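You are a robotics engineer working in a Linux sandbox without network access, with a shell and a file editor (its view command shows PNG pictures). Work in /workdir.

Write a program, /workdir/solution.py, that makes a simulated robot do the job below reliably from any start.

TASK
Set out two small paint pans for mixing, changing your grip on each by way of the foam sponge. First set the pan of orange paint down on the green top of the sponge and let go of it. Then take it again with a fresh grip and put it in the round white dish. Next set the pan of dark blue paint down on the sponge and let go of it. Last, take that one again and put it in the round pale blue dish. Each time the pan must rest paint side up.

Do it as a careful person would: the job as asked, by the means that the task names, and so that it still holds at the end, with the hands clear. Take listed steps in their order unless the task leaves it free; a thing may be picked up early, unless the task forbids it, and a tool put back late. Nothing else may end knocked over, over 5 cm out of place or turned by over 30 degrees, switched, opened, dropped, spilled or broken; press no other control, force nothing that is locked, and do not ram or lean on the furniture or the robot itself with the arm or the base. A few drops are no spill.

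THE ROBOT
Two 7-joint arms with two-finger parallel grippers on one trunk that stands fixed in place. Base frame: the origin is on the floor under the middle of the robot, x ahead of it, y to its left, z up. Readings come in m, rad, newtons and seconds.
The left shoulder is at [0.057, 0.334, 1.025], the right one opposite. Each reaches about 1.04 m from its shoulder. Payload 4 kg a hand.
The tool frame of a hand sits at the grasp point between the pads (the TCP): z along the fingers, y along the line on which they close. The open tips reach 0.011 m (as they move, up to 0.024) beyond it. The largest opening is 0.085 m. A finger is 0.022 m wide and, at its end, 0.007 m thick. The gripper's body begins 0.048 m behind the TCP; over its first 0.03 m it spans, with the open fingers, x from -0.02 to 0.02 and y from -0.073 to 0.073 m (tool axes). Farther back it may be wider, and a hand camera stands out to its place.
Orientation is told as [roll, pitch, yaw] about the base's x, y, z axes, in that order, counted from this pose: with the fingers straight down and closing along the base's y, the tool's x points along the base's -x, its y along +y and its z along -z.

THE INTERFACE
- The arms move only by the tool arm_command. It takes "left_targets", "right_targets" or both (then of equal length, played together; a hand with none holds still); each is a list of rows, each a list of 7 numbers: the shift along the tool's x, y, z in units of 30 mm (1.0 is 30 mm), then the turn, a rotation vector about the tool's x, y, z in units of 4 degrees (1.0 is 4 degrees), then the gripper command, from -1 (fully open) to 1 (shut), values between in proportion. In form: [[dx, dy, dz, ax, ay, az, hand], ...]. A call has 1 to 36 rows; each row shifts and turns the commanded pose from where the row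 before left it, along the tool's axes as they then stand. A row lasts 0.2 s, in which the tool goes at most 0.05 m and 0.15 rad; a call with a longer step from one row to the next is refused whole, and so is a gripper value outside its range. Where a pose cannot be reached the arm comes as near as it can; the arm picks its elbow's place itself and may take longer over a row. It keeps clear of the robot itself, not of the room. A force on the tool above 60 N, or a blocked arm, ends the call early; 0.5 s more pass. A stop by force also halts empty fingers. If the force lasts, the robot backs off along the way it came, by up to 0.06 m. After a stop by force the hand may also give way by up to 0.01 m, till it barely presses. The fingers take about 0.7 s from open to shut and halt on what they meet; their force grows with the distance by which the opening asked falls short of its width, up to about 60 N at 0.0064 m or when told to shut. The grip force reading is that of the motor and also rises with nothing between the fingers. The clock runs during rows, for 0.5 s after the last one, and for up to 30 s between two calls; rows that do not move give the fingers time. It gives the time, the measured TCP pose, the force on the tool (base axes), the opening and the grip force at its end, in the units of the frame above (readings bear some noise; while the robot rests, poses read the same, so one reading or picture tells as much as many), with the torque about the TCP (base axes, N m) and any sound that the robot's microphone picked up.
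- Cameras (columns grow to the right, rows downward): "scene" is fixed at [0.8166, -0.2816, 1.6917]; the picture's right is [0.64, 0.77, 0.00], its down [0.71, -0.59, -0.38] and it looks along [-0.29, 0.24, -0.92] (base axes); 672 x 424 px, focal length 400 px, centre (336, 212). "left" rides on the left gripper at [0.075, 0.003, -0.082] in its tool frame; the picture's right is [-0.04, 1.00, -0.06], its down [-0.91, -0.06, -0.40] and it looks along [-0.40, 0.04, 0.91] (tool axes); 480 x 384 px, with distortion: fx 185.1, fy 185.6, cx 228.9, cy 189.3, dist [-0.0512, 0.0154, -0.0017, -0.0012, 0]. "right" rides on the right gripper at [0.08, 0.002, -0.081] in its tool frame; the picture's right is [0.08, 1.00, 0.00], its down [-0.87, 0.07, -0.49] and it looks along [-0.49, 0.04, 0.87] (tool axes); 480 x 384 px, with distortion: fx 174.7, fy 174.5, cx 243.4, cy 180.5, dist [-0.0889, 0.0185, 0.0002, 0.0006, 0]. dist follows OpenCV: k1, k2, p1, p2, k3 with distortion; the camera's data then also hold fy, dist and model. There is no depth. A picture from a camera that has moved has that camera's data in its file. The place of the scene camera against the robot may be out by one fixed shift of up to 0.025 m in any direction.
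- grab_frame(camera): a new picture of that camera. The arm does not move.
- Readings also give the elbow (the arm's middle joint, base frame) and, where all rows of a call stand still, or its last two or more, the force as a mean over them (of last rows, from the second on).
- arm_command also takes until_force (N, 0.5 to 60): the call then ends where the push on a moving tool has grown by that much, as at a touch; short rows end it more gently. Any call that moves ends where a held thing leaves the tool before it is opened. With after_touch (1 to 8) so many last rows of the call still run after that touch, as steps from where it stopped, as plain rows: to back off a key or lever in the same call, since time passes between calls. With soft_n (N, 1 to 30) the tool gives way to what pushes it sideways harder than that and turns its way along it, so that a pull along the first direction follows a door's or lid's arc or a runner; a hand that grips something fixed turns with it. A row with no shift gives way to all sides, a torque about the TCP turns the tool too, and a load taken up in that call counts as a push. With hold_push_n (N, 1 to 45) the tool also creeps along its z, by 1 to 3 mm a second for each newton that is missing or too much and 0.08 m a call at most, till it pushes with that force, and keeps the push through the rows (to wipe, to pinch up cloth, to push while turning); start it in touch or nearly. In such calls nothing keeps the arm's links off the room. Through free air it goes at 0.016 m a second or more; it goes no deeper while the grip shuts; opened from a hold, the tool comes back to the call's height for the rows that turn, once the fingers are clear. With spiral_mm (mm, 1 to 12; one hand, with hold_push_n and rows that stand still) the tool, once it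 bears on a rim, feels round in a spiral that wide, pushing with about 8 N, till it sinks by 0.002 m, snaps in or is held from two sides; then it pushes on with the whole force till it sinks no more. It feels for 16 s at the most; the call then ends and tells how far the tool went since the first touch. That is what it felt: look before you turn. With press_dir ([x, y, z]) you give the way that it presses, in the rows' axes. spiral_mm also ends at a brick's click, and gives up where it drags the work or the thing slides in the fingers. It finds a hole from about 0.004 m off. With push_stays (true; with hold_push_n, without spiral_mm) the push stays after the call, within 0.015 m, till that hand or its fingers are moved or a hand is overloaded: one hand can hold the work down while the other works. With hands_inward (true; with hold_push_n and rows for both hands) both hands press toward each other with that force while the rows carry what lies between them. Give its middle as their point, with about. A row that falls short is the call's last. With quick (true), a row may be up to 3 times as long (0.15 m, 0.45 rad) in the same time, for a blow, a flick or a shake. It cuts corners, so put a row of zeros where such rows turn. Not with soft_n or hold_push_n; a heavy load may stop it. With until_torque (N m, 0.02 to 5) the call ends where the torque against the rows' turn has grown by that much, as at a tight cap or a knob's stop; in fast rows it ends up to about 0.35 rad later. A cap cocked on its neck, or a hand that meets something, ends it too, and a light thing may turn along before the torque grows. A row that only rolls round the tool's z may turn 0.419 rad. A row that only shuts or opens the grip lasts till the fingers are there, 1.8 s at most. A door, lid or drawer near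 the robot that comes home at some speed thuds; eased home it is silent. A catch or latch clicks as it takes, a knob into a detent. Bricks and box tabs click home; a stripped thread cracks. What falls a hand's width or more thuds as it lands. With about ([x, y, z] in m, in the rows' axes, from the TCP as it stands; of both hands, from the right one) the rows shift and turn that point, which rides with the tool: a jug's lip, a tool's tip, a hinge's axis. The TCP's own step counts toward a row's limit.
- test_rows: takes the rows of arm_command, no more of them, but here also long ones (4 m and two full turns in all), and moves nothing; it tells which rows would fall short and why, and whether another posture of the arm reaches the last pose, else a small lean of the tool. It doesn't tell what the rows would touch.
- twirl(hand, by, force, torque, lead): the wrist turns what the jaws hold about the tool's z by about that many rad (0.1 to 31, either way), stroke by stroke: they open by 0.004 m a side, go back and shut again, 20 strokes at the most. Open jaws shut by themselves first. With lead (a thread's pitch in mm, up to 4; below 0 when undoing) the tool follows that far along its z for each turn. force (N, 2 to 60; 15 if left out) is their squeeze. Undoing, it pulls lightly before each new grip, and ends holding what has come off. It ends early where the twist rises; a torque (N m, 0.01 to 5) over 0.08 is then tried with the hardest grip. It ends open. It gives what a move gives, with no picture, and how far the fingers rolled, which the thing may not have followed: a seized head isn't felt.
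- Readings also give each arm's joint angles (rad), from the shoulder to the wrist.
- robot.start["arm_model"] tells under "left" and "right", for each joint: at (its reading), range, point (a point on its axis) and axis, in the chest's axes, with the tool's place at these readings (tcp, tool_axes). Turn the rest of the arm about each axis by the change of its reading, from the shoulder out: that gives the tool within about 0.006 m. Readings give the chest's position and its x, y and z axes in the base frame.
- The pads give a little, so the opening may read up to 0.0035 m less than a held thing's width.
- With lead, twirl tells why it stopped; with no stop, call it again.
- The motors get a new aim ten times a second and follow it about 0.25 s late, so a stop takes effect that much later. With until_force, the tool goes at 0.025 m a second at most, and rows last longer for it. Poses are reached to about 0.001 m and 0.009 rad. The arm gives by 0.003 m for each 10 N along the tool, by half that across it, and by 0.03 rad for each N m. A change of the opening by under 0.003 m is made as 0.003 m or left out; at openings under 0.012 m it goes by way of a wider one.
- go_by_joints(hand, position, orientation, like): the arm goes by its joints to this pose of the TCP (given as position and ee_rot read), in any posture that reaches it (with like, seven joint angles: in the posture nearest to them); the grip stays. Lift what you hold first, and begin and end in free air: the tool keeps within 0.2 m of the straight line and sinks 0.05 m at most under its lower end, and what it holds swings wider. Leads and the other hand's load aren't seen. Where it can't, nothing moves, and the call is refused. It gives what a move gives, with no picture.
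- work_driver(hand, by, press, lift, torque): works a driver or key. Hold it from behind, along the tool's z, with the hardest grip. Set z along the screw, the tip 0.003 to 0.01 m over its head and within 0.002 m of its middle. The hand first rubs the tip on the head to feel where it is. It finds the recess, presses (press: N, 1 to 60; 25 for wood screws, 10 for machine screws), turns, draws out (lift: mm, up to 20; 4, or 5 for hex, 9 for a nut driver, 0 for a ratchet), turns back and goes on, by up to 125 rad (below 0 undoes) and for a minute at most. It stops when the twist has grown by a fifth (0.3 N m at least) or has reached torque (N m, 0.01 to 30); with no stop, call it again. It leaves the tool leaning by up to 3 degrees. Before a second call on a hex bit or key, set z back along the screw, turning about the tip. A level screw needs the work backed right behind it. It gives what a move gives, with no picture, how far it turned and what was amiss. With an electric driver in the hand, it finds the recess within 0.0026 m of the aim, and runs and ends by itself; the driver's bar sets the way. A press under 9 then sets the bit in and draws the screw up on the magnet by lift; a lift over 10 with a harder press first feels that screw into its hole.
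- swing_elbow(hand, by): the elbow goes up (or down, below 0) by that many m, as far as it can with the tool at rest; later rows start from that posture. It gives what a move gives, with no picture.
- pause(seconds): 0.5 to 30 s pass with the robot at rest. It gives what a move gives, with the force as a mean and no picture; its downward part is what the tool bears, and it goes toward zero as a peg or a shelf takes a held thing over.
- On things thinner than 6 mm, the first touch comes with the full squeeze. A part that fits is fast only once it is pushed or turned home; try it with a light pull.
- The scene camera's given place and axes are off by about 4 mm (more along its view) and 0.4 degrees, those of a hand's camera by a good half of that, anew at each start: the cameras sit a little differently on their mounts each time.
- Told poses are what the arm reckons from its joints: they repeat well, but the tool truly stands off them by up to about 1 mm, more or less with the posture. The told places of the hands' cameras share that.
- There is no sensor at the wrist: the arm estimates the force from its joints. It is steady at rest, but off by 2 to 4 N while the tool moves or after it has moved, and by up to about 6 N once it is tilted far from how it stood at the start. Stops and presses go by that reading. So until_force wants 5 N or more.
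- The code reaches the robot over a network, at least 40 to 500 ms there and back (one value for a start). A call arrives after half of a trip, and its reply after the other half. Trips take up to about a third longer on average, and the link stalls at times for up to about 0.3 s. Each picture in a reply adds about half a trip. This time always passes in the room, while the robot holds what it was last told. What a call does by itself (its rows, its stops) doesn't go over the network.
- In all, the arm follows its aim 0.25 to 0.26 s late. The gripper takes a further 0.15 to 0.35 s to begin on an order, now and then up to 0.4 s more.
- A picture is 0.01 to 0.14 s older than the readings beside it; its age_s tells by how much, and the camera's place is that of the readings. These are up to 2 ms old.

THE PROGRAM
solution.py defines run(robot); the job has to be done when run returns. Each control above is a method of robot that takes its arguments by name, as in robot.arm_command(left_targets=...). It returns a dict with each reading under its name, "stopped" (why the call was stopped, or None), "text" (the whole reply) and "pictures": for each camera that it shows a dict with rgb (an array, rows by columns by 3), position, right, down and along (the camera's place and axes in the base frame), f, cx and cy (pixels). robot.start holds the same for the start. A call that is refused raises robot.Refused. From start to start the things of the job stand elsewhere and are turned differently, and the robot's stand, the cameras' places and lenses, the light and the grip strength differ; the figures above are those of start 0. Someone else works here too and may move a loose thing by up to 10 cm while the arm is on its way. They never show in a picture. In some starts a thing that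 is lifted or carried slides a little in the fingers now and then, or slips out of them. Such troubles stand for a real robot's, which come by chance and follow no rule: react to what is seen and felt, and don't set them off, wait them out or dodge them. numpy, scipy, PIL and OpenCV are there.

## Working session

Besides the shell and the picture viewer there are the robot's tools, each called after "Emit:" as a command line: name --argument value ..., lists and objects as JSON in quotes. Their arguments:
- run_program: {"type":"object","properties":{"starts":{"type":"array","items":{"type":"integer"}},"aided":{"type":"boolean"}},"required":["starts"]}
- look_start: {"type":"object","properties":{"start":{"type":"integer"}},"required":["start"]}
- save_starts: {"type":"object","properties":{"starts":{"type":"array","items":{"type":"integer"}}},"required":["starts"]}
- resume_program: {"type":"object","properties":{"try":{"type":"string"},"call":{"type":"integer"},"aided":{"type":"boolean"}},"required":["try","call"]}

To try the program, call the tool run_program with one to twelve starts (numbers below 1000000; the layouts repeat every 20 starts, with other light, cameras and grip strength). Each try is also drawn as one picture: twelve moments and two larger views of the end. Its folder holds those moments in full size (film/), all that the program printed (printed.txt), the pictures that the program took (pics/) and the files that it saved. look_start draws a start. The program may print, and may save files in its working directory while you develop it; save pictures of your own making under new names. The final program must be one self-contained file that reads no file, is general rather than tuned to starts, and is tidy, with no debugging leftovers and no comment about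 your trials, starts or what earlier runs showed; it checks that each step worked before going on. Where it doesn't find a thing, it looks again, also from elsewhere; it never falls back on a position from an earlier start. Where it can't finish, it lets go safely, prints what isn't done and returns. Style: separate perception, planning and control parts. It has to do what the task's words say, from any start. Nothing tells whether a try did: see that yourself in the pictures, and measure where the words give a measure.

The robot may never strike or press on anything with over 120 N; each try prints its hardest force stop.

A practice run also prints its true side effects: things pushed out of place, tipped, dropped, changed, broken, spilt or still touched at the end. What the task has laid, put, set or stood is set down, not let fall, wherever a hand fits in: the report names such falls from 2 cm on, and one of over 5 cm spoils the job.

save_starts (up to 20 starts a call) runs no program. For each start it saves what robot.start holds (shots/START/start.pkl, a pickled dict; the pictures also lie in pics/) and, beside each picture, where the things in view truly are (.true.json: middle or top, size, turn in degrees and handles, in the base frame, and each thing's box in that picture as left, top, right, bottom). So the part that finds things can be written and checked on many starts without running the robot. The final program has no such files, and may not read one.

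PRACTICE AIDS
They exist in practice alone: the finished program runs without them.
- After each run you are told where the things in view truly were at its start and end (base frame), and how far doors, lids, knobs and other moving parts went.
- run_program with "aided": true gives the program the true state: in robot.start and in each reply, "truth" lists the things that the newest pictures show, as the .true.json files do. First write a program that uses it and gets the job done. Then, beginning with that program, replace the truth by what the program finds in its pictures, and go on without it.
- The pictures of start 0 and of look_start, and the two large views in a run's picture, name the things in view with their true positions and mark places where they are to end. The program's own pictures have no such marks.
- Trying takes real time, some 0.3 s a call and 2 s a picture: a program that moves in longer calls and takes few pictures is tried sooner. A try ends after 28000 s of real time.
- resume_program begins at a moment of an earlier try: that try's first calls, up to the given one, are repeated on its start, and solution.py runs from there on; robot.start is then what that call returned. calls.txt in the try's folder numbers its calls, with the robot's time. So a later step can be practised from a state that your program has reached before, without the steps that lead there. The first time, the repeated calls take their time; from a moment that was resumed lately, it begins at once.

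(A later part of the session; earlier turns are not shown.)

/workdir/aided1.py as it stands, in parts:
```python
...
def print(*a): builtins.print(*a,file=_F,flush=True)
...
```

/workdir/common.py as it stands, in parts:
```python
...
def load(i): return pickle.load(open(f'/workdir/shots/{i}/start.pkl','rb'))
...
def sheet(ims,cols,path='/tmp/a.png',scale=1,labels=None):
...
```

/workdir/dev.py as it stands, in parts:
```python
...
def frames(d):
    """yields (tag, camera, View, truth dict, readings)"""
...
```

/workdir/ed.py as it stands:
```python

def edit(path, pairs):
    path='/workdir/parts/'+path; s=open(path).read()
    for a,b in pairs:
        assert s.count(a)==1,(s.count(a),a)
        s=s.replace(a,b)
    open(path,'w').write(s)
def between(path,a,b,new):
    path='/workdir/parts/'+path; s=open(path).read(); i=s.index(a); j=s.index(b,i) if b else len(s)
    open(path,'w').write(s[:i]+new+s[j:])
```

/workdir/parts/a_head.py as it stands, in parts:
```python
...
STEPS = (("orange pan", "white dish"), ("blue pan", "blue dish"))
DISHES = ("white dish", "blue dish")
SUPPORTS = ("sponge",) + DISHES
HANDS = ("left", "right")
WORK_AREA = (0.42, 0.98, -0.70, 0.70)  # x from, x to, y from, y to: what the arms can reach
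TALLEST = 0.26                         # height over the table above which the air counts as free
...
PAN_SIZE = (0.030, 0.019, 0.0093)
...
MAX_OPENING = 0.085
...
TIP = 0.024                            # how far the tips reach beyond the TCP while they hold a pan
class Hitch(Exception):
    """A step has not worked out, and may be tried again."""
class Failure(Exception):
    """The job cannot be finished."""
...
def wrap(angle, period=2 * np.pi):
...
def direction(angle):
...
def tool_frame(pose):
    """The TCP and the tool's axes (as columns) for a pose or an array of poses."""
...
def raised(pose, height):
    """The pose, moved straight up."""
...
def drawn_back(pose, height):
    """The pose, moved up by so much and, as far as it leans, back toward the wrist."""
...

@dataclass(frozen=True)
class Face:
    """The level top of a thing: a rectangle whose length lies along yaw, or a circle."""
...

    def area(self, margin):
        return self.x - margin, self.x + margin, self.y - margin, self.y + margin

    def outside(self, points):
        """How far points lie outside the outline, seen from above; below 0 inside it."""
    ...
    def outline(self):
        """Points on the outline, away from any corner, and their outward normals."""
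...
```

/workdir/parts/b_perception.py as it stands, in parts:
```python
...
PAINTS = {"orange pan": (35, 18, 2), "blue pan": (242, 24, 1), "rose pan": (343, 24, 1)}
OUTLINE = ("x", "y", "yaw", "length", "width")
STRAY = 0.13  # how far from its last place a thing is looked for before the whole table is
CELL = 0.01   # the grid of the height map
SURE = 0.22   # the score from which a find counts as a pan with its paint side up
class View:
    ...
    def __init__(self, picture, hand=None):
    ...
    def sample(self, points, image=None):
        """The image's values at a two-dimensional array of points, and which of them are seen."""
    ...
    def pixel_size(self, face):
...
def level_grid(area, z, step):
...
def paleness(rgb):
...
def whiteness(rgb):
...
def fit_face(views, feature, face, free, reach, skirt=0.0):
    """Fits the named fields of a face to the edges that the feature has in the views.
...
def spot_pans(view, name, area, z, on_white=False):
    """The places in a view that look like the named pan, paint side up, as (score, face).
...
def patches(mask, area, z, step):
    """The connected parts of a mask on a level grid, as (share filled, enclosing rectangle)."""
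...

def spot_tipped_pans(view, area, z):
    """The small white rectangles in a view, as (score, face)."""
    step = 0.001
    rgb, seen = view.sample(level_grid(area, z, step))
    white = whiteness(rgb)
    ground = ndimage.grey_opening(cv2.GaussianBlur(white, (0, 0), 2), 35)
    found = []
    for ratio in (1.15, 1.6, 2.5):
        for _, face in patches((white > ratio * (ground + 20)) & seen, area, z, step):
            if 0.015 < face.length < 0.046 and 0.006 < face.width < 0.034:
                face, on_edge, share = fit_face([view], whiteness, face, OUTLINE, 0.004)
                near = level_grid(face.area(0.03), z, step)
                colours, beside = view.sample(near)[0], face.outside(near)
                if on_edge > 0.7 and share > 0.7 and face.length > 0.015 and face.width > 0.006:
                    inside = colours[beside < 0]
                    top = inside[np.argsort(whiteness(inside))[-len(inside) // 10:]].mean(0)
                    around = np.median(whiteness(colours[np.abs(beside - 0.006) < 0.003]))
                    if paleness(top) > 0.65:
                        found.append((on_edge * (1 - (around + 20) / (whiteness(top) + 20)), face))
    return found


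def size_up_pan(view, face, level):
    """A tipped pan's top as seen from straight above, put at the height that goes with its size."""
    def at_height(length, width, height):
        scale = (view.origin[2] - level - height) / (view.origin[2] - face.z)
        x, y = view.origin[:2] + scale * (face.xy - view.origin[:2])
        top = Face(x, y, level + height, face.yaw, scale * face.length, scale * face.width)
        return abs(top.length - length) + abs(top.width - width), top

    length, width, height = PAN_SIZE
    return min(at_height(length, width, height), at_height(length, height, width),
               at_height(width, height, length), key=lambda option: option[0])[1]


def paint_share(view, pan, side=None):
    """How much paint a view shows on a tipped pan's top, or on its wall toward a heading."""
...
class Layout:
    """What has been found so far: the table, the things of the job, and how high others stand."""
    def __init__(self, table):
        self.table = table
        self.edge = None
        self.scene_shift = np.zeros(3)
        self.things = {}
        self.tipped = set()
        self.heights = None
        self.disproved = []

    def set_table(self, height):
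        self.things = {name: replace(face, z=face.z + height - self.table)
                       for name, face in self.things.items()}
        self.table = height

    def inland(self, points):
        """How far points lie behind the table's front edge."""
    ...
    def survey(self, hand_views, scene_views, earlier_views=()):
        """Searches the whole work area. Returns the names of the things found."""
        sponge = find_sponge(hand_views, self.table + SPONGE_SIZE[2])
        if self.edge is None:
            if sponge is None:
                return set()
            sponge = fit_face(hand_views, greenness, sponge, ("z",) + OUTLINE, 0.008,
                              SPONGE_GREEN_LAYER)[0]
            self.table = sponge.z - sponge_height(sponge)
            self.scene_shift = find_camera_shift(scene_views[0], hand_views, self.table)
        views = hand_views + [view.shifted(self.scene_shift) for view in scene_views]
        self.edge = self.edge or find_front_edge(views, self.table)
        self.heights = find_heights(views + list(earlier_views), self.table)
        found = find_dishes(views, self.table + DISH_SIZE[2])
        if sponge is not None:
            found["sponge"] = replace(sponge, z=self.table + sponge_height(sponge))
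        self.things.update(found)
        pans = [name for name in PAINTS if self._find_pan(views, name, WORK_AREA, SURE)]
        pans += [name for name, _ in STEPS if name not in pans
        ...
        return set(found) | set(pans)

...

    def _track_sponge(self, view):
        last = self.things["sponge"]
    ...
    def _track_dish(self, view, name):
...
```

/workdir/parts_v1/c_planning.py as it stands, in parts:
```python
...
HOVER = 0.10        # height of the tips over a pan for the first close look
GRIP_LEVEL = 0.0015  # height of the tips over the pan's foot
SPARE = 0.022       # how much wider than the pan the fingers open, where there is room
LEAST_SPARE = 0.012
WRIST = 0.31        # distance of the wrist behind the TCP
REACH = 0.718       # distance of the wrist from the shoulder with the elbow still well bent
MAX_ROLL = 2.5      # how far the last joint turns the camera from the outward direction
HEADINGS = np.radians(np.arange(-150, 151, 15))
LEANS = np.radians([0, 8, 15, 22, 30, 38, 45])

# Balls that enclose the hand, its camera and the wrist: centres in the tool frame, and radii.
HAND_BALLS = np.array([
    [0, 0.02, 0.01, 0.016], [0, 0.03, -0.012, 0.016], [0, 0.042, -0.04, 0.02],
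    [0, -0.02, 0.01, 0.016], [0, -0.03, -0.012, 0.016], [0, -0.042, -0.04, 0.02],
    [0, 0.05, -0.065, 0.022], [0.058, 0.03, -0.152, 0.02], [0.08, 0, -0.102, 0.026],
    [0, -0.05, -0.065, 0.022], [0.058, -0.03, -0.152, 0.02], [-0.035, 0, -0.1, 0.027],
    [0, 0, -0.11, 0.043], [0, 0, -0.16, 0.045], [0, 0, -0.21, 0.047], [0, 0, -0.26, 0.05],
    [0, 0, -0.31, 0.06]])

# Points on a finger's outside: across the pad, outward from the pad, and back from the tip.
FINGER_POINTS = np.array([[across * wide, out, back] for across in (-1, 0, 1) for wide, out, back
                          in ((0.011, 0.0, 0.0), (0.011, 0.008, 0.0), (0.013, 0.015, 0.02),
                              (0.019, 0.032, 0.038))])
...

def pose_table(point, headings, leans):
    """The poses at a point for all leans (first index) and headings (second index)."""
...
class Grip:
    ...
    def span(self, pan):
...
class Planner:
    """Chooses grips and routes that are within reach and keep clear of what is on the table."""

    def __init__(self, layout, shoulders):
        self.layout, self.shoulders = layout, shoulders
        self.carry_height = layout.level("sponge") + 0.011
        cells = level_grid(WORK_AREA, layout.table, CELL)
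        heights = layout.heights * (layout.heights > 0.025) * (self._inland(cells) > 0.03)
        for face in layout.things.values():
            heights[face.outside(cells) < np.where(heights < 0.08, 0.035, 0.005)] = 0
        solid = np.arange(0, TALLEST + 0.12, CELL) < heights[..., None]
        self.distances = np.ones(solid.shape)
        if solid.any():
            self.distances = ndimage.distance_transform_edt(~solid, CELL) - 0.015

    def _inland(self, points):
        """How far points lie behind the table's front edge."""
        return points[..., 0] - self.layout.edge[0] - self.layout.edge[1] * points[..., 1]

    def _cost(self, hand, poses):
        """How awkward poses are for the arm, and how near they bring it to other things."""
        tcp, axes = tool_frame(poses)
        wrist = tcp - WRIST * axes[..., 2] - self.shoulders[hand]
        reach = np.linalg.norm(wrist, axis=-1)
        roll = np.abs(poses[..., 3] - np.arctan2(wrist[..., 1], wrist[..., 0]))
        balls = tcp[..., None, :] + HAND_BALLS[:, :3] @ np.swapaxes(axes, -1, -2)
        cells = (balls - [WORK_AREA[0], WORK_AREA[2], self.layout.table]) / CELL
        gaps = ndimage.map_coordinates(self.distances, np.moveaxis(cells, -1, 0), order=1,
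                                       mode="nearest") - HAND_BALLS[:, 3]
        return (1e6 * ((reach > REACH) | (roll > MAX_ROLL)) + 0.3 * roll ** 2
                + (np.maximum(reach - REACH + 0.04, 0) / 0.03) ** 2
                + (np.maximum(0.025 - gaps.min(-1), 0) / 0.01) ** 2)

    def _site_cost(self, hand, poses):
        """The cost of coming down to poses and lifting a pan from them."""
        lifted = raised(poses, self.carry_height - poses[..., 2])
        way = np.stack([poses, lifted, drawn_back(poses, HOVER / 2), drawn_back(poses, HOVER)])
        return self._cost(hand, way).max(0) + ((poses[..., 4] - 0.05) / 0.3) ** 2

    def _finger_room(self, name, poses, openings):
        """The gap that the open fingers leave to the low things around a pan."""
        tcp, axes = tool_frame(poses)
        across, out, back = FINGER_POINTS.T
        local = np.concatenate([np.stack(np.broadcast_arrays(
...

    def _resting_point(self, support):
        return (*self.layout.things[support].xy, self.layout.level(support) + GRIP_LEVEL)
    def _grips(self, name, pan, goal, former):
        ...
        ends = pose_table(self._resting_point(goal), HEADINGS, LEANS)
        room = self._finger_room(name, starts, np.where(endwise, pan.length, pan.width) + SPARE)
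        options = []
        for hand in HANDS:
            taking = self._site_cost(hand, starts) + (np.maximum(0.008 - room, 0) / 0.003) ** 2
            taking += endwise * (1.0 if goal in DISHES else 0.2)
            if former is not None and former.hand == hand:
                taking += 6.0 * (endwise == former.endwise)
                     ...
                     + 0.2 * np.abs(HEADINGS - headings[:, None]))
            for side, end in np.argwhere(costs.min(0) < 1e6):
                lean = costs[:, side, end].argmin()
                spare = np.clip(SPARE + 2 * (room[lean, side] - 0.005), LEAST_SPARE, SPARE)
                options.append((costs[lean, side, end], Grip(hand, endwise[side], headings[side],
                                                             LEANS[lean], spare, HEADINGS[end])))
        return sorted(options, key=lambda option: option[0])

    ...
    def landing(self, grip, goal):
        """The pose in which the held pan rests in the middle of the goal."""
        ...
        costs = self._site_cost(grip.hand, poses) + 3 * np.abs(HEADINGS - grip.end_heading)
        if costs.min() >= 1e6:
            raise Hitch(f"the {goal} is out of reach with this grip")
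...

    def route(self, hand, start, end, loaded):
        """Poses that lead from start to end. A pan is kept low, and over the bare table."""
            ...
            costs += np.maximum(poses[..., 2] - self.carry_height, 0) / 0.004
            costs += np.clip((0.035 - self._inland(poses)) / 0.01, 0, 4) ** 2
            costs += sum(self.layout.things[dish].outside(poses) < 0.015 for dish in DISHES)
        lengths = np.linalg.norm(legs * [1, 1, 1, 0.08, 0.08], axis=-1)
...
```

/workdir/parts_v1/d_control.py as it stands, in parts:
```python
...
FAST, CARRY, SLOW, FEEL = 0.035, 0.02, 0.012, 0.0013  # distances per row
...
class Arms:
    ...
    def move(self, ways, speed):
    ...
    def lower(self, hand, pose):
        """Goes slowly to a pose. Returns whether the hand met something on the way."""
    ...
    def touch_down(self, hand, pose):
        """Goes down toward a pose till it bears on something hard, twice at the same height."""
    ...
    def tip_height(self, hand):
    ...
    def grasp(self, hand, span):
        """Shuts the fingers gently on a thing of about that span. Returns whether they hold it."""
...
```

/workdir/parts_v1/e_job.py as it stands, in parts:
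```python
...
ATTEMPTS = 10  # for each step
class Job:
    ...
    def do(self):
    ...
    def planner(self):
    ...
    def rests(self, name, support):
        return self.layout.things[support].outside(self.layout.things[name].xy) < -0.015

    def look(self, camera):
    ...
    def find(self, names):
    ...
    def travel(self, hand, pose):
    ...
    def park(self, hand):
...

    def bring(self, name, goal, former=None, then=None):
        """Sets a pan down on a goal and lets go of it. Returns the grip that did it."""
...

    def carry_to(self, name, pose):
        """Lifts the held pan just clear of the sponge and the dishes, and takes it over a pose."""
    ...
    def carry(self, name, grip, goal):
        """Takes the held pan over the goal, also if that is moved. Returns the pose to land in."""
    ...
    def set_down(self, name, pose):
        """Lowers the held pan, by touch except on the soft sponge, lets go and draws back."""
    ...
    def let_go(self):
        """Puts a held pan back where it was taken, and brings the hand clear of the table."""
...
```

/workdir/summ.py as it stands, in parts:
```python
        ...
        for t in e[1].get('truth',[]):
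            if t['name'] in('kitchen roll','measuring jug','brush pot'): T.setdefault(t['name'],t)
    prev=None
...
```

```bash
cd /workdir && python3 - <<'E'
from ed import *
P='b_perception.py'
edit(P,[
("        self.tipped = set()\n","        self.tipped = dict.fromkeys(PAINTS, False)\n"),
("        self.table = table\n        self.edge = None\n","        self.table = table\n        self.table_felt = False\n        self.edge = None\n"),
('''    def set_table(self, height):
        self.things''','''    def set_table(self, height):
        """Corrects all heights to that of the table, as found by touch."""
        self.things'''),
("        self.table = height\n","        self.table, self.table_felt = height, True\n"),
])
between(P,"def spot_tipped_pans","def size_up_pan",'''def stands_out(view, face):
    """How much whiter the whitest part of a face is than all that lies around it."""
    grid = level_grid(face.area(0.035), face.z, 0.001)
    rgb, beside = view.sample(grid)[0], face.outside(grid)
    inside = rgb[beside < 0]
    top = inside[whiteness(inside) >= np.percentile(whiteness(inside), 85)].mean(0)
    around = np.percentile(whiteness(rgb[np.abs(beside - 0.007) < 0.003]), 88)
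    return (paleness(top) > 0.65) * (1 - (around + 20) / (whiteness(top) + 20))


def spot_tipped_pans(view, area, z):
    """The white rectangles of about a pan's size in a view, as (score, face)."""
    def plausible(face):
        return 0.015 < face.length < 0.045 and 0.007 < face.width < 0.034

    step = 0.001
    rgb, seen = view.sample(level_grid(area, z, step))
    ground = ndimage.grey_opening(cv2.GaussianBlur(whiteness(rgb), (0, 0), 2), 35)
    lighter = (whiteness(rgb) + 20) / (ground + 20) * seen
    fitted = [fit_face([view], whiteness, face, OUTLINE, 0.004) for ratio in (1.15, 1.6, 2.5, 4)
              for _, face in patches(lighter > ratio, area, z, step) if plausible(face)]
    return [(on_edge * stands_out(view, face), face) for face, on_edge, share in fitted
            if on_edge > 0.7 and share > 0.7 and plausible(face)]


''')
between(P,"        pans = [name for name in PAINTS if self._find_pan","    def _track_sponge",'''        pans = [name for name in PAINTS if self._find_pan(views, name, WORK_AREA)]
        pans += [name for name, _ in STEPS if name not in pans
                 and (self._find_pan(views, name, WORK_AREA, tipped=True)
                      or self._find_pan(views, name, WORK_AREA, least=SURE / 2))]
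        return set(found) | set(pans)

    def track(self, view, name):
        """Looks for a thing, right side up, around its last place. Returns whether it was seen."""
        if name in PAINTS:
            return self._find_pan([view], name, self.things[name].area(STRAY + 0.02))
        face = self._track_sponge(view) if name == "sponge" else self._track_dish(view, name)
        self.things[name] = face or self.things[name]
        return face is not None

    def track_tipped(self, view, name):
        """Measures a tipped pan in a view from straight above. Returns whether it was seen."""
        if not self._find_pan([view], name, self.things[name].area(0.07), tipped=True):
            return False
        pan = self.things[name]
        self.things[name] = size_up_pan(view, pan, self.level(self.support(pan.xy)))
        return True

    def disprove(self, name):
        """Notes that a close look has not shown a pan as and where it seemed to be."""
        self.disproved.append((name, self.tipped[name], self.things[name]))

    def _credit(self, view, name, tipped, pan):
        """How much a find counts, given what is known already."""
        if self.inland(pan.xy) < -0.01 or any(pan.gap(self.things[other]) < 0.016 for other
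                                              in PAINTS if other != name and other in self.things):
            return 0.0
        doubts = sum(pan.gap(place) < 0.025 for *claim, place in self.disproved
                     if claim == [name, tipped] and view.pixel_size(pan) > 0.0015)
        gap = pan.gap(self.things[name]) if name in self.things else np.inf
        return 0.25 ** doubts * (1 + np.exp(-gap / 0.06))

    def _find_pan(self, views, name, area, tipped=False, least=SURE):
        """Takes the best find of a pan in an area, whatever it lies on. Returns if there is one."""
        finds = []
        for support in ["table"] + [other for other in SUPPORTS if other in self.things]:
            region, z = area, self.level(support) + PAN_SIZE[2]
            if support != "table":
                region = np.clip(self.things[support].area(0.06), np.repeat(area[::2], 2),
                                 np.repeat(area[1::2], 2))
            if min(np.diff(region)[::2]) < 0.02:
                continue
            for view in views:
                spotted = (spot_tipped_pans(view, region, z) if tipped
                           else spot_pans(view, name, region, z, on_white=support in DISHES))
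                finds += [(score * self._credit(view, name, tipped, pan)
                           * (1 if support == "table" else 1.3), pan)
                          for score, pan in spotted if self.support(pan.xy) == support]
        score, pan = max(finds, key=lambda find: find[0], default=(0, None))
        if score > least:
            self.things[name], self.tipped[name] = pan, tipped
        return score > least

''')

P='c_planning.py'
edit(P,[
("LEANS = np.radians([0, 8, 15, 22, 30, 38, 45])\n",
'''LEANS = np.radians([0, 8, 15, 22, 30, 38, 45])
TURNING_LEANS = np.radians([-32, -25, -15, -5, 5, 15, 25, 35, 45, 53, 60])
LOOKING_LEANS = np.radians([15, 22])
CAMERA = np.array([0.078, 0.0, -0.082])  # about where a hand's camera sits in its tool frame
BARRED = 1e6        # the cost of what must not be done
'''),
("REACH = 0.718 ","UPPER_ARM, FOREARM = 0.421, 0.314\nREACH = 0.718 "),
('''@dataclass(frozen=True)
class Grip:''','''def wrist_angles(wrist, axes):
    """For wrist places counted from the shoulder, with the elbow up: how safely the wrist is bent
    its usual way (the arm flips over near 0), and how far the last joint is turned."""
    reach = np.linalg.norm(wrist, axis=-1, keepdims=True)
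    out = wrist / reach
    side = direction(np.arctan2(out[..., 1], out[..., 0]) + np.pi / 2)
    cos = np.clip((reach ** 2 + FOREARM ** 2 - UPPER_ARM ** 2) / (2 * reach * FOREARM), -1, 1)
    hinge = np.cross(cos * out + np.sqrt(1 - cos ** 2) * np.cross(side, out), axes[..., 2])
    bend = (np.linalg.norm(hinge, axis=-1) + (hinge * side).sum(-1)) / 2
    return bend, np.arctan2((hinge * axes[..., 0]).sum(-1), -(hinge * axes[..., 1]).sum(-1))


@dataclass(frozen=True)
class Grip:'''),
])
between(P,"    def __init__(self, layout, shoulders):","    def _resting_point",'''    def __init__(self, layout, shoulders):
        self.layout, self.shoulders = layout, shoulders
        self.carry_height = layout.level("sponge") + 0.011
        cells = level_grid(WORK_AREA, layout.table, CELL)
        heights = layout.heights * (layout.heights > 0.025) * (layout.inland(cells) > 0.03)
        for face in layout.things.values():
            heights[(face.outside(cells) < 0.035) & (heights < 0.08)] = 0
        for name in SUPPORTS:
            heights[layout.things[name].outside(cells) < 0.005] = 0
        solid = np.arange(0, TALLEST + 0.12, CELL) < heights[..., None]
        self.distances = np.ones(solid.shape)
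        if solid.any():
            self.distances = ndimage.distance_transform_edt(~solid, CELL)

    def _clearance(self, tcp, axes):
        """The gap between the hand and the tall things on the table."""
        balls = tcp[..., None, :] + HAND_BALLS[:, :3] @ np.swapaxes(axes, -1, -2)
        cells = (balls - [WORK_AREA[0], WORK_AREA[2], self.layout.table]) / CELL
        return (ndimage.map_coordinates(self.distances, np.moveaxis(cells, -1, 0), order=1,
                                        mode="nearest") - HAND_BALLS[:, 3]).min(-1)

    def _cost(self, hand, poses):
        """How awkward poses are for the arm, and how near they bring it to other things."""
        tcp, axes = tool_frame(poses)
        wrist = tcp - WRIST * axes[..., 2] - self.shoulders[hand]
        reach, gap = np.linalg.norm(wrist, axis=-1), self._clearance(tcp, axes)
        bend, roll = wrist_angles(wrist, axes)
        winding = poses[..., 3] - np.arctan2(wrist[..., 1], wrist[..., 0])
        roll = np.abs(winding + wrap(roll - winding))
        return (BARRED * ((reach > REACH) | (roll > MAX_ROLL) | (bend < 0.15) | (gap < 0.004))
                + 0.3 * roll ** 2 + shortfall(REACH - reach, 0.04, 0.03)
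                + shortfall(bend, 0.4, 0.15) + shortfall(gap, 0.04, 0.01))

    def _site_cost(self, hand, poses):
        """The cost of coming down to poses and lifting a pan from them."""
        lifted = raised(poses, self.carry_height - poses[..., 2])
        way = np.stack([poses, lifted, drawn_back(poses, HOVER / 2), drawn_back(poses, HOVER)])
        return self._cost(hand, way).max(0)

    def _room(self, name, poses, openings):
        """The gap that the open hand leaves to the low things around a pan."""
        tcp, axes = tool_frame(poses)
        across, out, back = FINGER_POINTS.T
        fingers = [np.stack(np.broadcast_arrays(across, side * (openings[:, None] / 2 + out),
                                                TIP - back), -1) for side in (-1, 1)]
        local = np.concatenate(fingers + [np.tile(BODY_BALLS[:, :3], (len(openings), 1, 1))], 1)
        radii = np.r_[np.zeros(2 * len(FINGER_POINTS)), BODY_BALLS[:, 3]]
        points = tcp[..., None, :] + local @ np.swapaxes(axes, -1, -2)
        room = np.ones(poses.shape[:-1])
        for other, face in self.layout.things.items():
            if other != name:
                beside, above = face.outside(points), points[..., 2] - face.z
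                within = (face.outside(poses)[..., None] < 0) & (other in SUPPORTS)
                beside = np.where(within, above / 2 - beside if other in DISHES else 1, beside)
                room = np.minimum(room, (np.maximum(beside, above) - radii).min(-1))
        return room

''')
between(P,"# Balls that enclose","# Points on a finger",'''# Balls that enclose the hand, its camera and the wrist: centres in the tool frame, and radii.
BODY_BALLS = np.array([
    [0, 0.05, -0.065, 0.022], [0.058, 0.03, -0.152, 0.02], [0.08, 0, -0.102, 0.026],
    [0, -0.05, -0.065, 0.022], [0.058, -0.03, -0.152, 0.02], [-0.035, 0, -0.1, 0.027],
    [0, 0, -0.11, 0.043], [0, 0, -0.16, 0.045], [0, 0, -0.21, 0.047], [0, 0, -0.26, 0.05],
    [0, 0, -0.31, 0.06]])
HAND_BALLS = np.r_[BODY_BALLS, [
    [0, 0.02, 0.01, 0.016], [0, 0.03, -0.012, 0.016], [0, 0.042, -0.04, 0.02],
    [0, -0.02, 0.01, 0.016], [0, -0.03, -0.012, 0.016], [0, -0.042, -0.04, 0.02]]]

''')
edit(P,[
('''def pose_table(''','''def shortfall(value, wanted, unit):
    """A cost that grows as a value falls below what is wanted."""
    return (np.maximum(wanted - value, 0) / unit) ** 2


def spare_for(room):
    """How much wider than the pan the fingers open, given the room left at the usual opening."""
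    return np.clip(SPARE + 2 * (room - 0.005), LEAST_SPARE, SPARE)


def pose_table('''),
("room = self._finger_room(name,","room = self._room(name,"),
("""            taking = self._site_cost(hand, starts) + (np.maximum(0.008 - room, 0) / 0.003) ** 2
            taking += endwise * (1.0 if goal in DISHES else 0.2)
""","""            taking = self._site_cost(hand, starts) + shortfall(room, 0.008, 0.003)
            taking += ((starts[..., 4] - 0.05) / 0.21) ** 2
            taking += endwise * (1.0 if goal in DISHES else 0.2)
"""),
("""costs.min(0) < 1e6):
                lean = costs[:, side, end].argmin()
                spare = np.clip(SPARE + 2 * (room[lean, side] - 0.005), LEAST_SPARE, SPARE)
                options.append((costs[lean, side, end], Grip(hand, endwise[side], headings[side],
                                                             LEANS[lean], spare, HEADINGS[end])))
""","""costs.min(0) < BARRED):
                lean = costs[:, side, end].argmin()
                grip = Grip(hand, endwise[side], headings[side], LEANS[lean],
                            spare_for(room[lean, side]), HEADINGS[end])
                options.append((costs[lean, side, end], grip))
"""),
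("costs.min() >= 1e6","costs.min() >= BARRED"),
("            costs += np.clip((0.035 - self._inland(poses)) / 0.01, 0, 4) ** 2\n","            costs += np.minimum(shortfall(self.layout.inland(poses), 0.08, 0.022), 20)\n"),
("    def route(self, hand, start, end, loaded):",'''    def viewpoint(self, xy, hand):
        """A hand, by preference the given one, and its pose with the camera straight over a place."""
        poses = pose_table((0, 0, self.layout.table + HOVER), HEADINGS, LOOKING_LEANS).reshape(-1, 5)
        tcp, axes = tool_frame(poses)
        poses[:, :2] = xy - (tcp + axes @ CAMERA)[:, :2]
        costs = np.array([self._cost(other, poses) + 5 * (other != hand) for other in HANDS])
        if costs.min() >= BARRED:
            raise Hitch("no camera gets over the place")
        other, pose = np.unravel_index(costs.argmin(), costs.shape)
        return HANDS[other], poses[pose]

    def _turning_place(self, name, hand):
        """A place and heading on the bare table where the hand can lean both ways, with its cost."""
        layout, pan = self.layout, self.layout.things[name]
        cells = level_grid(WORK_AREA, layout.table + GRIP_LEVEL, CELL)
        bare = ((layout.heights == 0) | (pan.outside(cells) < 0.025)) & (layout.inland(cells) > 0.03)
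        for other, face in layout.things.items():
            bare &= (other == name) | (face.outside(cells) > 0)
        space = ndimage.distance_transform_edt(bare, CELL)[::3, ::3].ravel()
        cells = cells[::3, ::3].reshape(-1, 3)
        costs = shortfall(space, 0.05, 0.01) + np.linalg.norm(cells[:, :2] - pan.xy, axis=1) / 0.1
        best = np.argsort(costs)[:60]
        poses = np.array([pose_table(cell, HEADINGS, TURNING_LEANS[::5]) for cell in cells[best]])
        room = self._room(name, poses, np.full(len(HEADINGS), pan.length + SPARE))
        costs = costs[best, None] + (self._site_cost(hand, poses)
                                     + shortfall(room, 0.015, 0.004)).max(1)
        place, heading = np.unravel_index(costs.argmin(), costs.shape)
        return costs.min(), poses[place, 0, heading, :4]

    def turn(self, name, risers, slack):
        """How to give a tipped pan a quarter turn: the hand, its opening, and its first and last pose.

        The pan is taken by its ends, and turns with the hand's lean. The side that faces one of the
        headings in risers is to come up, and the turn may fall short by slack. Where that cannot
        be done, the pan is only moved to where it can.
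        """
        pan = self.layout.things[name]
        level = self.layout.level(self.layout.support(pan.xy))
        starts = pose_table((pan.x, pan.y, level + GRIP_LEVEL), pan.flanks(), TURNING_LEANS)
        room = self._room(name, starts, np.full(2, pan.length + SPARE))
        options = []
        for hand in HANDS:
            placing, place = self._turning_place(name, hand)
            costs = placing + self._site_cost(hand, starts) + shortfall(room, 0.008, 0.003)
            for index, sense in product(np.ndindex(costs.shape), (-1, 0, 1)):
                start = starts[index].copy()
                lean = np.clip(start[4] + sense * np.pi / 2, *TURNING_LEANS[[0, -1]])
                if sense == 0:
                    cost = 10 + (start[4] / 0.3) ** 2
                elif any(sense * np.cos(start[3] - riser) > 0 for riser in risers):
                    cost = 10 * shortfall(abs(lean - start[4]), np.pi / 2, slack)
                else:
                    continue
                start[:3] += 0.003 * sense * direction(start[3])
                options.append((costs[index] + cost, hand, pan.length + spare_for(room[index]),
                                start, np.r_[place, lean]))
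        cost, *plan = min(options, key=lambda option: option[0])
        if cost >= BARRED:
            raise Failure(f"the {name} lies tipped where no hand reaches it")
        return plan

    def route(self, hand, start, end, loaded):'''),
])
edit('a_head.py',[('''    def area(self, margin):''','''    def flanks(self):
        """The headings that its two long sides face."""
        return wrap(self.yaw + np.array([1, -1]) * np.pi / 2)

    def area(self, margin):''')])

P='e_job.py'
between(P,"    def bring(self","    def carry_to(",'''    def approach(self, hand, pose, opening):
        """Takes a hand to a pose, with the other one out of its way."""
        self.park(HANDS[hand == HANDS[0]])
        self.hand = hand
        self.arms.openings[hand] = opening
        self.travel(hand, pose)

    def bring(self, name, goal, former=None, then=None):
        """Sets a pan down on a goal and lets go of it. Returns the grip that did it."""
        for attempt in range(ATTEMPTS):
            try:
                if attempt:
                    self.let_go()
                    self.find(SUPPORTS + (name,))
                self.set_upright(name)
                grip = self.choose_grip(name, goal, former, then)
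                self.take(name, grip)
                self.set_down(name, self.carry(name, grip, goal))
                self.find([goal, name])
                self.set_upright(name)
                if not self.rests(name, goal):
                    raise Hitch(f"the {name} does not rest on the {goal}")
                self.open_steps = [step for step in self.open_steps if step != (name, goal)]
                return grip
            except Hitch as hitch:
                print(f"Bringing the {name} to the {goal}: {hitch}")
        raise Failure(f"the {name} did not get to the {goal} in {ATTEMPTS} attempts")

    def choose_grip(self, name, goal, former, then):
        """The grip for a step. Where no one hand can do it, the pan changes hands on the sponge."""
        grip = self.planner().grip(name, goal, former, then)
        if grip is None and goal != "sponge":
            grip = self.planner().grip(name, goal, self.bring(name, "sponge", then=goal))
        if grip is None:
            self.layout.disprove(name)
            raise Hitch(f"no hand reaches both the {name} and the {goal}")
        return grip

    def aim(self, name, grip):
        """Looks at the pan from close by. Returns the pose for gripping it, if it is in place."""
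        before, view = self.layout.things[name], self.look(self.hand)
        if not self.layout.track(view, name):
            self.layout.disprove(name)
            raise Hitch(f"the {name} is not where it was seen")
        pan = self.layout.things[name]
        if pan.gap(before) > 0.015 or abs(wrap(pan.yaw - before.yaw, np.pi)) > 0.3:
            raise Hitch(f"the {name} lies otherwise than it was seen")
        return grip.pose(pan)

    def take(self, name, grip):
        """Grips a pan that lies paint side up, correcting the aim as the hand comes down."""
        arms, things, hand = self.arms, self.layout.things, grip.hand
        self.approach(hand, drawn_back(grip.pose(things[name]), HOVER),
                      grip.span(things[name]) + SPARE)
        arms.move({hand: [raised(self.aim(name, grip), 0.028)]}, CARRY)
        pose = self.aim(name, grip)
        arms.openings[hand] = grip.span(things[name]) + grip.spare
        self.straddle(pose)
        arms.move({hand: [self.aim(name, grip)]}, SLOW / 3)
        self.seize(name, grip.span(things[name]))

    def straddle(self, pose):
        """Brings the open fingers down around a pan. On hard ground they feel for its height."""
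        arms, layout, hand = self.arms, self.layout, self.hand
        arms.move({hand: [raised(pose, 0.022)]}, SLOW)
        support = layout.support(pose)
        if support == "sponge":
            arms.lower(hand, pose)
            return
        arms.touch_down(hand, raised(pose, -0.022))
        error = arms.tip_height(hand) - layout.level(support)
        if layout.table_felt and error > 0.005:
            raise Hitch(f"the {hand} hand met something on its way down")
        if support == "table":
            layout.set_table(layout.table + error)
        arms.move({hand: [raised(pose, error + 0.001)]}, SLOW)

    def seize(self, name, span):
        self.taken_from = name, self.arms.pose(self.hand)
        if not self.arms.grasp(self.hand, span):
            raise Hitch(f"the fingers did not get the {name}")

    def look_down_on(self, xy):
        self.approach(*self.planner().viewpoint(xy, self.hand), MAX_OPENING)
        return self.look(self.hand)

    def set_upright(self, name):
        """If a pan seems tipped: looks straight down on it, and turns it till its paint is up."""
        layout = self.layout
        for _ in range(ATTEMPTS):
            if not layout.tipped[name]:
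                return
            try:
                view = self.look_down_on(layout.things[name].xy)
                if not (layout.track(view, name) or layout.track_tipped(view, name)):
                    raise Hitch(f"the {name} is not where it was seen")
            except Hitch:
                layout.disprove(name)
                raise
            pan = layout.things[name]
            if layout.tipped[name] and np.linalg.norm(pan.xy - view.origin[:2]) < 0.012:
                self.turn_over(name, *self.judge_turn(pan, view))
        raise Hitch(f"the {name} does not come to lie paint side up")

    def judge_turn(self, pan, view):
        """The headings of a tipped pan's sides that may come up, and by how much less than a
        quarter turn will still do."""
        if paint_share(view, pan) > 0.3:
            return [], 0.0  # It leans on something, and falls flat once it stands free.
        if pan.width > (PAN_SIZE[1] + PAN_SIZE[2]) / 2:
            return pan.flanks(), 0.25
        shares = [paint_share(self.look_down_on(pan.xy + 0.08 * direction(side)[:2]), pan, side)
                  for side in pan.flanks()]
        return [pan.flanks()[np.argmax(shares)]], 0.6

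    def turn_over(self, name, risers, slack):
        hand, opening, start, end = self.planner().turn(name, risers, slack)
        self.approach(hand, drawn_back(start, HOVER), opening)
        self.arms.move({hand: [raised(start, 0.04)]}, CARRY)
        self.straddle(start)
        self.seize(name, self.layout.things[name].length)
        unturned = np.r_[end[:4], start[4]]
        self.carry_to(name, unturned)
        self.arms.move({hand: [raised(unturned, 0.02), raised(end, 0.02)]}, SLOW)
        self.set_down(name, end)

''')
edit('b_perception.py',[('''        self.things = {name: replace(face, z=face.z + height - self.table)
                       for name, face in self.things.items()}
''','''        for name, face in self.things.items():
            self.things[name] = replace(face, z=face.z + height - self.table)
''')])
edit(P,[('''        return self.layout.things[support].outside(self.layout.things[name].xy) < -0.015
''','''        """Whether a pan was last seen paint side up and well within a support."""
        things = self.layout.things
        return not self.layout.tipped[name] and things[support].outside(things[name].xy) < -0.015
''')])
E
./build.sh dev; python3 t8.py
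```

```text
parts/c_planning.py: 202
parts/c_planning.py: 203
parts/c_planning.py: 213
parts/c_planning.py: 216
parts/c_planning.py: 231
1462 solution.py
_start0 -2.5 {'blue dish': 4, 'blue pan': 0, 'orange pan': 1, 'rose pan': 1, 'sponge': 1, 'white dish': 1} 13.6s
     ('left', 0, [-16.0, 30.0, 0.0], 0.022) ('right', 0, [30.0, 45.0, 30.0], 0.022) [0. 0. 0. 0. 0.] 0.3s
     ('left', 0, [-6.0, 15.0, 0.0], 0.022) ('right', 0, [15.0, 0.0, 15.0], 0.022) [0.03 0.   0.   0.   0.  ] 0.6s
_start7 -0.4 {'blue dish': 9, 'blue pan': 3, 'orange pan': 2, 'rose pan': 3, 'sponge': 2, 'white dish': 6} 13.2s
     ('left', 1, [-26.0, 30.0, 0.0], 0.022) ('left', 0, [-60.0, -45.0, 0.0], 0.022) [0. 0. 0. 0. 0.] 0.3s
     ('left', 0, [-24.0, 45.0, 0.0], 0.022) ('left', 1, [-45.0, -45.0, 15.0], 0.022) [ 0.03 -0.    0.    0.    0.  ] 0.5s
_start1 -5.8 {'blue dish': 1, 'blue pan': 6, 'orange pan': 6, 'rose pan': 6, 'sponge': 6, 'white dish': 6} 12.2s
     ('left', 0, [-18.0, 30.0, 0.0], 0.022) ('right', 0, [30.0, 30.0, 8.0], 0.022) [-0.  0.  0. -0.  0.] 0.3s
     ('left', 1, [-34.0, -45.0, 0.0], 0.022) ('right', 0, [45.0, 45.0, 22.0], 0.022) [-0.08 -0.03  0.   -0.7   0.  ] 0.5s
start10 -1.3 {'blue dish': 3, 'blue pan': 7, 'orange pan': 6, 'rose pan': 6, 'sponge': 2, 'white dish': 1} 12.3sTraceback (most recent call last):
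  File "/workdir/t8.py", line 11, in <module>
    g=P.grip(pan,'sponge',None,dish); e=P.landing(g,'sponge'); old=L.things[pan]
                                        ~~~~~~~~~^^^^^^^^^^^^
  File "<string>", line 913, in landing
AttributeError: 'NoneType' object has no attribute 'lean'
```

```bash
cd /workdir && cat > t12.py <<'E'
from dev import *
R=[]
for d in sorted(sum([glob.glob(f'runs/{a}*') for a in sys.argv[1:]],[])):
    try: log=pickle.load(open(d+'/log.pkl','rb'))
    except Exception: continue
    s=log[0][1]
    for e in log[1:]:
        st=e[1]
        if 'left_position' not in st or not e[0].startswith(('travel','_ftravel','turn')): continue
        for h in HANDS:
            ax=Rotation.from_euler('xyz',st[h+'_ee_rot']).as_matrix()@np.diag([-1.,1,-1]); w=st[h+'_position']-WRIST*ax[:,2]-np.add(s['arm_model'][h]['point'][1],s['chest position'])
            b,r=wrist_angles(w,ax); q=st[h+'_joint angles']; R.append([b,r,*q[4:]])
R=np.array(R); np.set_printoptions(precision=2,suppress=True); print(R[::len(R)//12]); print(np.percentile(wrap(R[:,1]+R[:,4]),[0,5,50,95,100]),R.min(0),R.max(0))
E
python3 t12.py 008 009
```

```text
[[ 0.85  0.17  0.27  1.03 -0.34]
 [ 0.9  -0.3  -0.04  1.13  0.28]
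 [ 0.81 -0.31 -0.12  0.95  0.37]
 [ 0.93 -0.3  -0.09  1.2   0.34]
 [ 0.85 -0.85  0.24  1.03  0.62]
 [ 0.84 -0.33 -0.25  1.02  0.5 ]
 [ 0.91 -0.3  -0.08  1.16  0.32]
 [ 0.9  -0.31 -0.04  1.13  0.28]
 [ 0.92  0.73  0.16  1.17 -0.82]
 [ 0.94 -0.3  -0.1   1.23  0.34]
 [ 0.9  -0.24  0.31  1.12  0.08]
 [ 0.82 -0.32 -0.05  0.97  0.3 ]
 [ 0.96  0.69  0.36  1.28 -0.79]]
[-2.08 -0.39  0.08  0.79  2.14] [ 0.35 -1.67 -0.44  0.33 -1.46] [1.   1.49 0.56 1.49 1.38]
```

```bash
cd /workdir && cat >> t12.py <<'E'
k=np.argsort(-abs(wrap(R[:,1]+R[:,4])))[:8]; print(R[k]); print([W[i] for i in k[:4]])
E
sed -i 's/^R=\[\]/R=[];W=[]/; s/R.append(\[b,r,\*q\[4:\]\])/R.append([b,r,*q[4:]]); W.append((d,e[0],h,q,st[h+"_ee_rot"],st[h+"_position"],st[h+"_elbow"]))/' t12.py; python3 t12.py 008 009 | tail -9
```

```text
[[ 0.91  1.18  0.04  1.17  0.96]
 [ 0.82 -1.08  0.21  0.99 -1.  ]
 [ 0.98  1.1  -0.01  1.48  0.96]
 [ 0.97  1.11  0.09  1.42  0.9 ]
 [ 0.98  1.1   0.23  1.48  0.82]
 [ 0.93 -0.94  0.04  1.19 -0.86]
 [ 0.96 -0.75  0.31  1.32 -0.85]
 [ 0.98 -0.69  0.23  1.36 -0.75]]
[('runs/009_start22', 'travel<_ftravel<park', 'right', [-0.604, 0.588, -0.524, 1.274, 0.037, 1.173, 0.96], [-0.002, 0.298, -2.351], [0.6168, -0.4227, 1.0147], [0.247, -0.4658, 1.3771]), ('runs/008_start21', 'travel<carry_to<carry<bring', 'right', [0.188, 0.998, 0.148, 0.923, 0.208, 0.986, -0.997], [-0.005, 0.388, 2.361], [0.7881, -0.3252, 0.8587], [0.409, -0.2691, 1.2521]), ('runs/009_start23', 'travel<_ftravel<park', 'right', [-0.525, 0.55, -0.447, 0.984, -0.014, 1.48, 0.958], [-0.002, 0.297, -2.341], [0.6178, -0.4214, 1.1157], [0.2449, -0.4441, 1.3851]), ('runs/009_start28', 'travel<_ftravel<park', 'right', [-0.623, 0.572, -0.635, 1.044, 0.094, 1.422, 0.895], [0.002, 0.302, -2.342], [0.6169, -0.4212, 1.1019], [0.238, -0.4669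, 1.3809])]
```

```bash
cd /workdir && cat > t13.py <<'E'
from dev import *
from multiprocessing import Pool
cv2.setNumThreads(1)
def one(d):
    try: F=frames(d)
    except Exception: return None
    T={}
    for f in F[::-1]: T.update(f[3])
    T.update(F[5][3]); zt=T['orange pan']['foot_top_z'][0]; s=F[0][4]
    st={f[1]:f[2] for f in F[:3]}; sv={f[1]:f[2] for f in F[3:6]}; t0=time.time()
    L=Layout(zt+.02); r=L.survey([sv['left'],sv['right']],[st['scene'],sv['scene']],[st['left'],st['right']])
    T['white dish'],T['blue dish']=T['dishes']
    return d,L,T,{h:np.add(s['arm_model'][h]['point'][1],s['chest position']) for h in HANDS},r,time.time()-t0
if __name__=='__main__':
    R=[r for r in Pool(2).map(one,sorted(sum([glob.glob(f'runs/{a}*') for a in sys.argv[1:]],[])),1) if r]
    pickle.dump(R,open('/tmp/L.pkl','wb'))
    for d,L,T,_,r,dt in R:
        e=max(1e3*np.linalg.norm(L.things[n].xy-T[n]['centre'][:2]) for n in r if n in T)
        if len(r)<6 or e>12 or any(L.tipped.values()): print(d,r,e,L.tipped)
    print(len(R),np.mean([r[-1] for r in R]))
E
cat > t14.py <<'E'
from dev import *
R=pickle.load(open('/tmp/L.pkl','rb')); ims=[];lab=[]
for d,L,T,S,r,_ in R:
    P=Planner(L,S); o=[]; things=dict(L.things)
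    for pan,dish in STEPS:
        g=P.grip(pan,'sponge',None,dish)
        if g is None: o.append(-99); continue
        cl=lambda p: round(1e3*P._clearance(*tool_frame(np.array([p,drawn_back(p,.1)]))).min())
        e=P.landing(g,'sponge'); old=L.things[pan]; o+=[cl(g.pose(old)),cl(e)]
        L.things[pan]=replace(old,x=e[0],y=e[1],z=e[2]+.008,yaw=e[3]+g.endwise*np.pi/2)
        g2=P.grip(pan,dish,g)
        if g2 is None: o.append(-99); continue
        b=P.landing(g2,dish); o+=[cl(b)]; L.things[pan]=replace(old,x=b[0],y=b[1])
    if min(o)<35:
        print(d,o)
        im=cv2.resize(cv2.applyColorMap((L.heights/.26*255).astype(np.uint8),cv2.COLORMAP_TURBO)[...,::-1],None,fx=5,fy=5,interpolation=cv2.INTER_NEAREST)
        px=lambda p:(int((p[1]+.7)*500+2),int((p[0]-.42)*500+2))
        for n,f in things.items(): cv2.polylines(im,[np.array([px(p) for p in f.outline()[0]])],True,(255,255,255))
        for n,rad in [('kitchen roll',.055),('measuring jug',.058),('brush pot',.038)]:
            if n in T: cv2.circle(im,px(T[n]['centre']),int(rad*500),(255,0,255),2)
        cv2.line(im,px((L.edge[0]-.7*L.edge[1],-.7)),px((L.edge[0]+.7*L.edge[1],.7)),(255,255,255))
        ims.append(im[::-1,::-1]); lab.append(d)
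sheet(ims[:8],2,labels=lab)
E
time python3 t13.py 005 006 007 008 009; python3 t14.py
```

```text
runs/005_start0 [127, 125, 25, 50, 112, 128]
runs/006_start1 [113, 136, 92, 84, 143, 25]
runs/006_start10 [-99, 45, 49, 125]
runs/006_start2 [129, 122, 48, 30, 153, 59]
runs/007_start13 [37, 182, 81, 5, 205, 45]
runs/008_start0 [129, 125, 25, 51, 112, 131]
runs/008_start10 [-99, 45, 49, 125]
runs/008_start17 [42, 113, 54, -99]Traceback (most recent call last):
  File "/workdir/t13.py", line 18, in <module>
    e=max(1e3*np.linalg.norm(L.things[n].xy-T[n]['centre'][:2]) for n in r if n in T)
ValueError: max() iterable argument is empty

real	3m39.335s
user	7m6.127s
sys	0m7.681s
Traceback (most recent call last):
  File "/workdir/t14.py", line 4, in <module>
    P=Planner(L,S); o=[]; things=dict(L.things)
  File "<string>", line 816, in __init__
  File "<string>", line 620, in level
KeyError: 'sponge'
```

View /tmp/a.png

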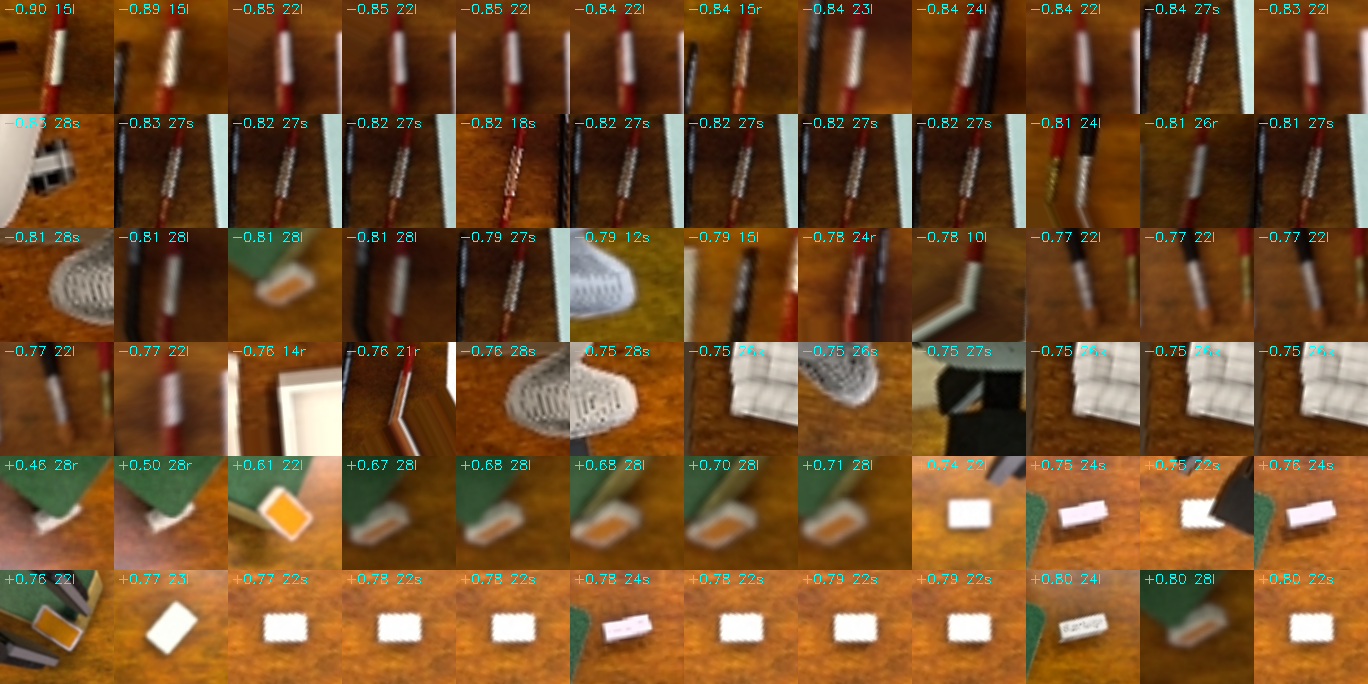

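```bash
cd /workdir && sed -i 's/e=max(1e3\*np.linalg.norm(L.things\[n\].xy-T\[n\]\[.centre.\]\[:2\]) for n in r if n in T)/e=max([0]+[1e3*np.linalg.norm(L.things[n].xy-T[n]["centre"][:2]) for n in r if n in T])/' t13.py && sed -i 's/^    P=Planner(L,S); o=/    if len(r-{"rose pan"})<5: print(d,"found only",r); continue\n    P=Planner(L,S); o=/' t14.py && python3 t14.py | tail -8
```

```text
runs/008_start0 [129, 125, 25, 51, 112, 131]
runs/008_start10 [-99, 45, 49, 125]
runs/008_start17 [42, 113, 54, -99]
runs/008_start18 found only set()
runs/008_start19 [87, 81, 129, 28, 84, 120]
runs/008_start21 [109, 132, 96, 80, 145, 33]
runs/009_start22 [125, 118, 42, 27, 151, 57]
runs/009_start28 [69, 133, 124, -99]
```

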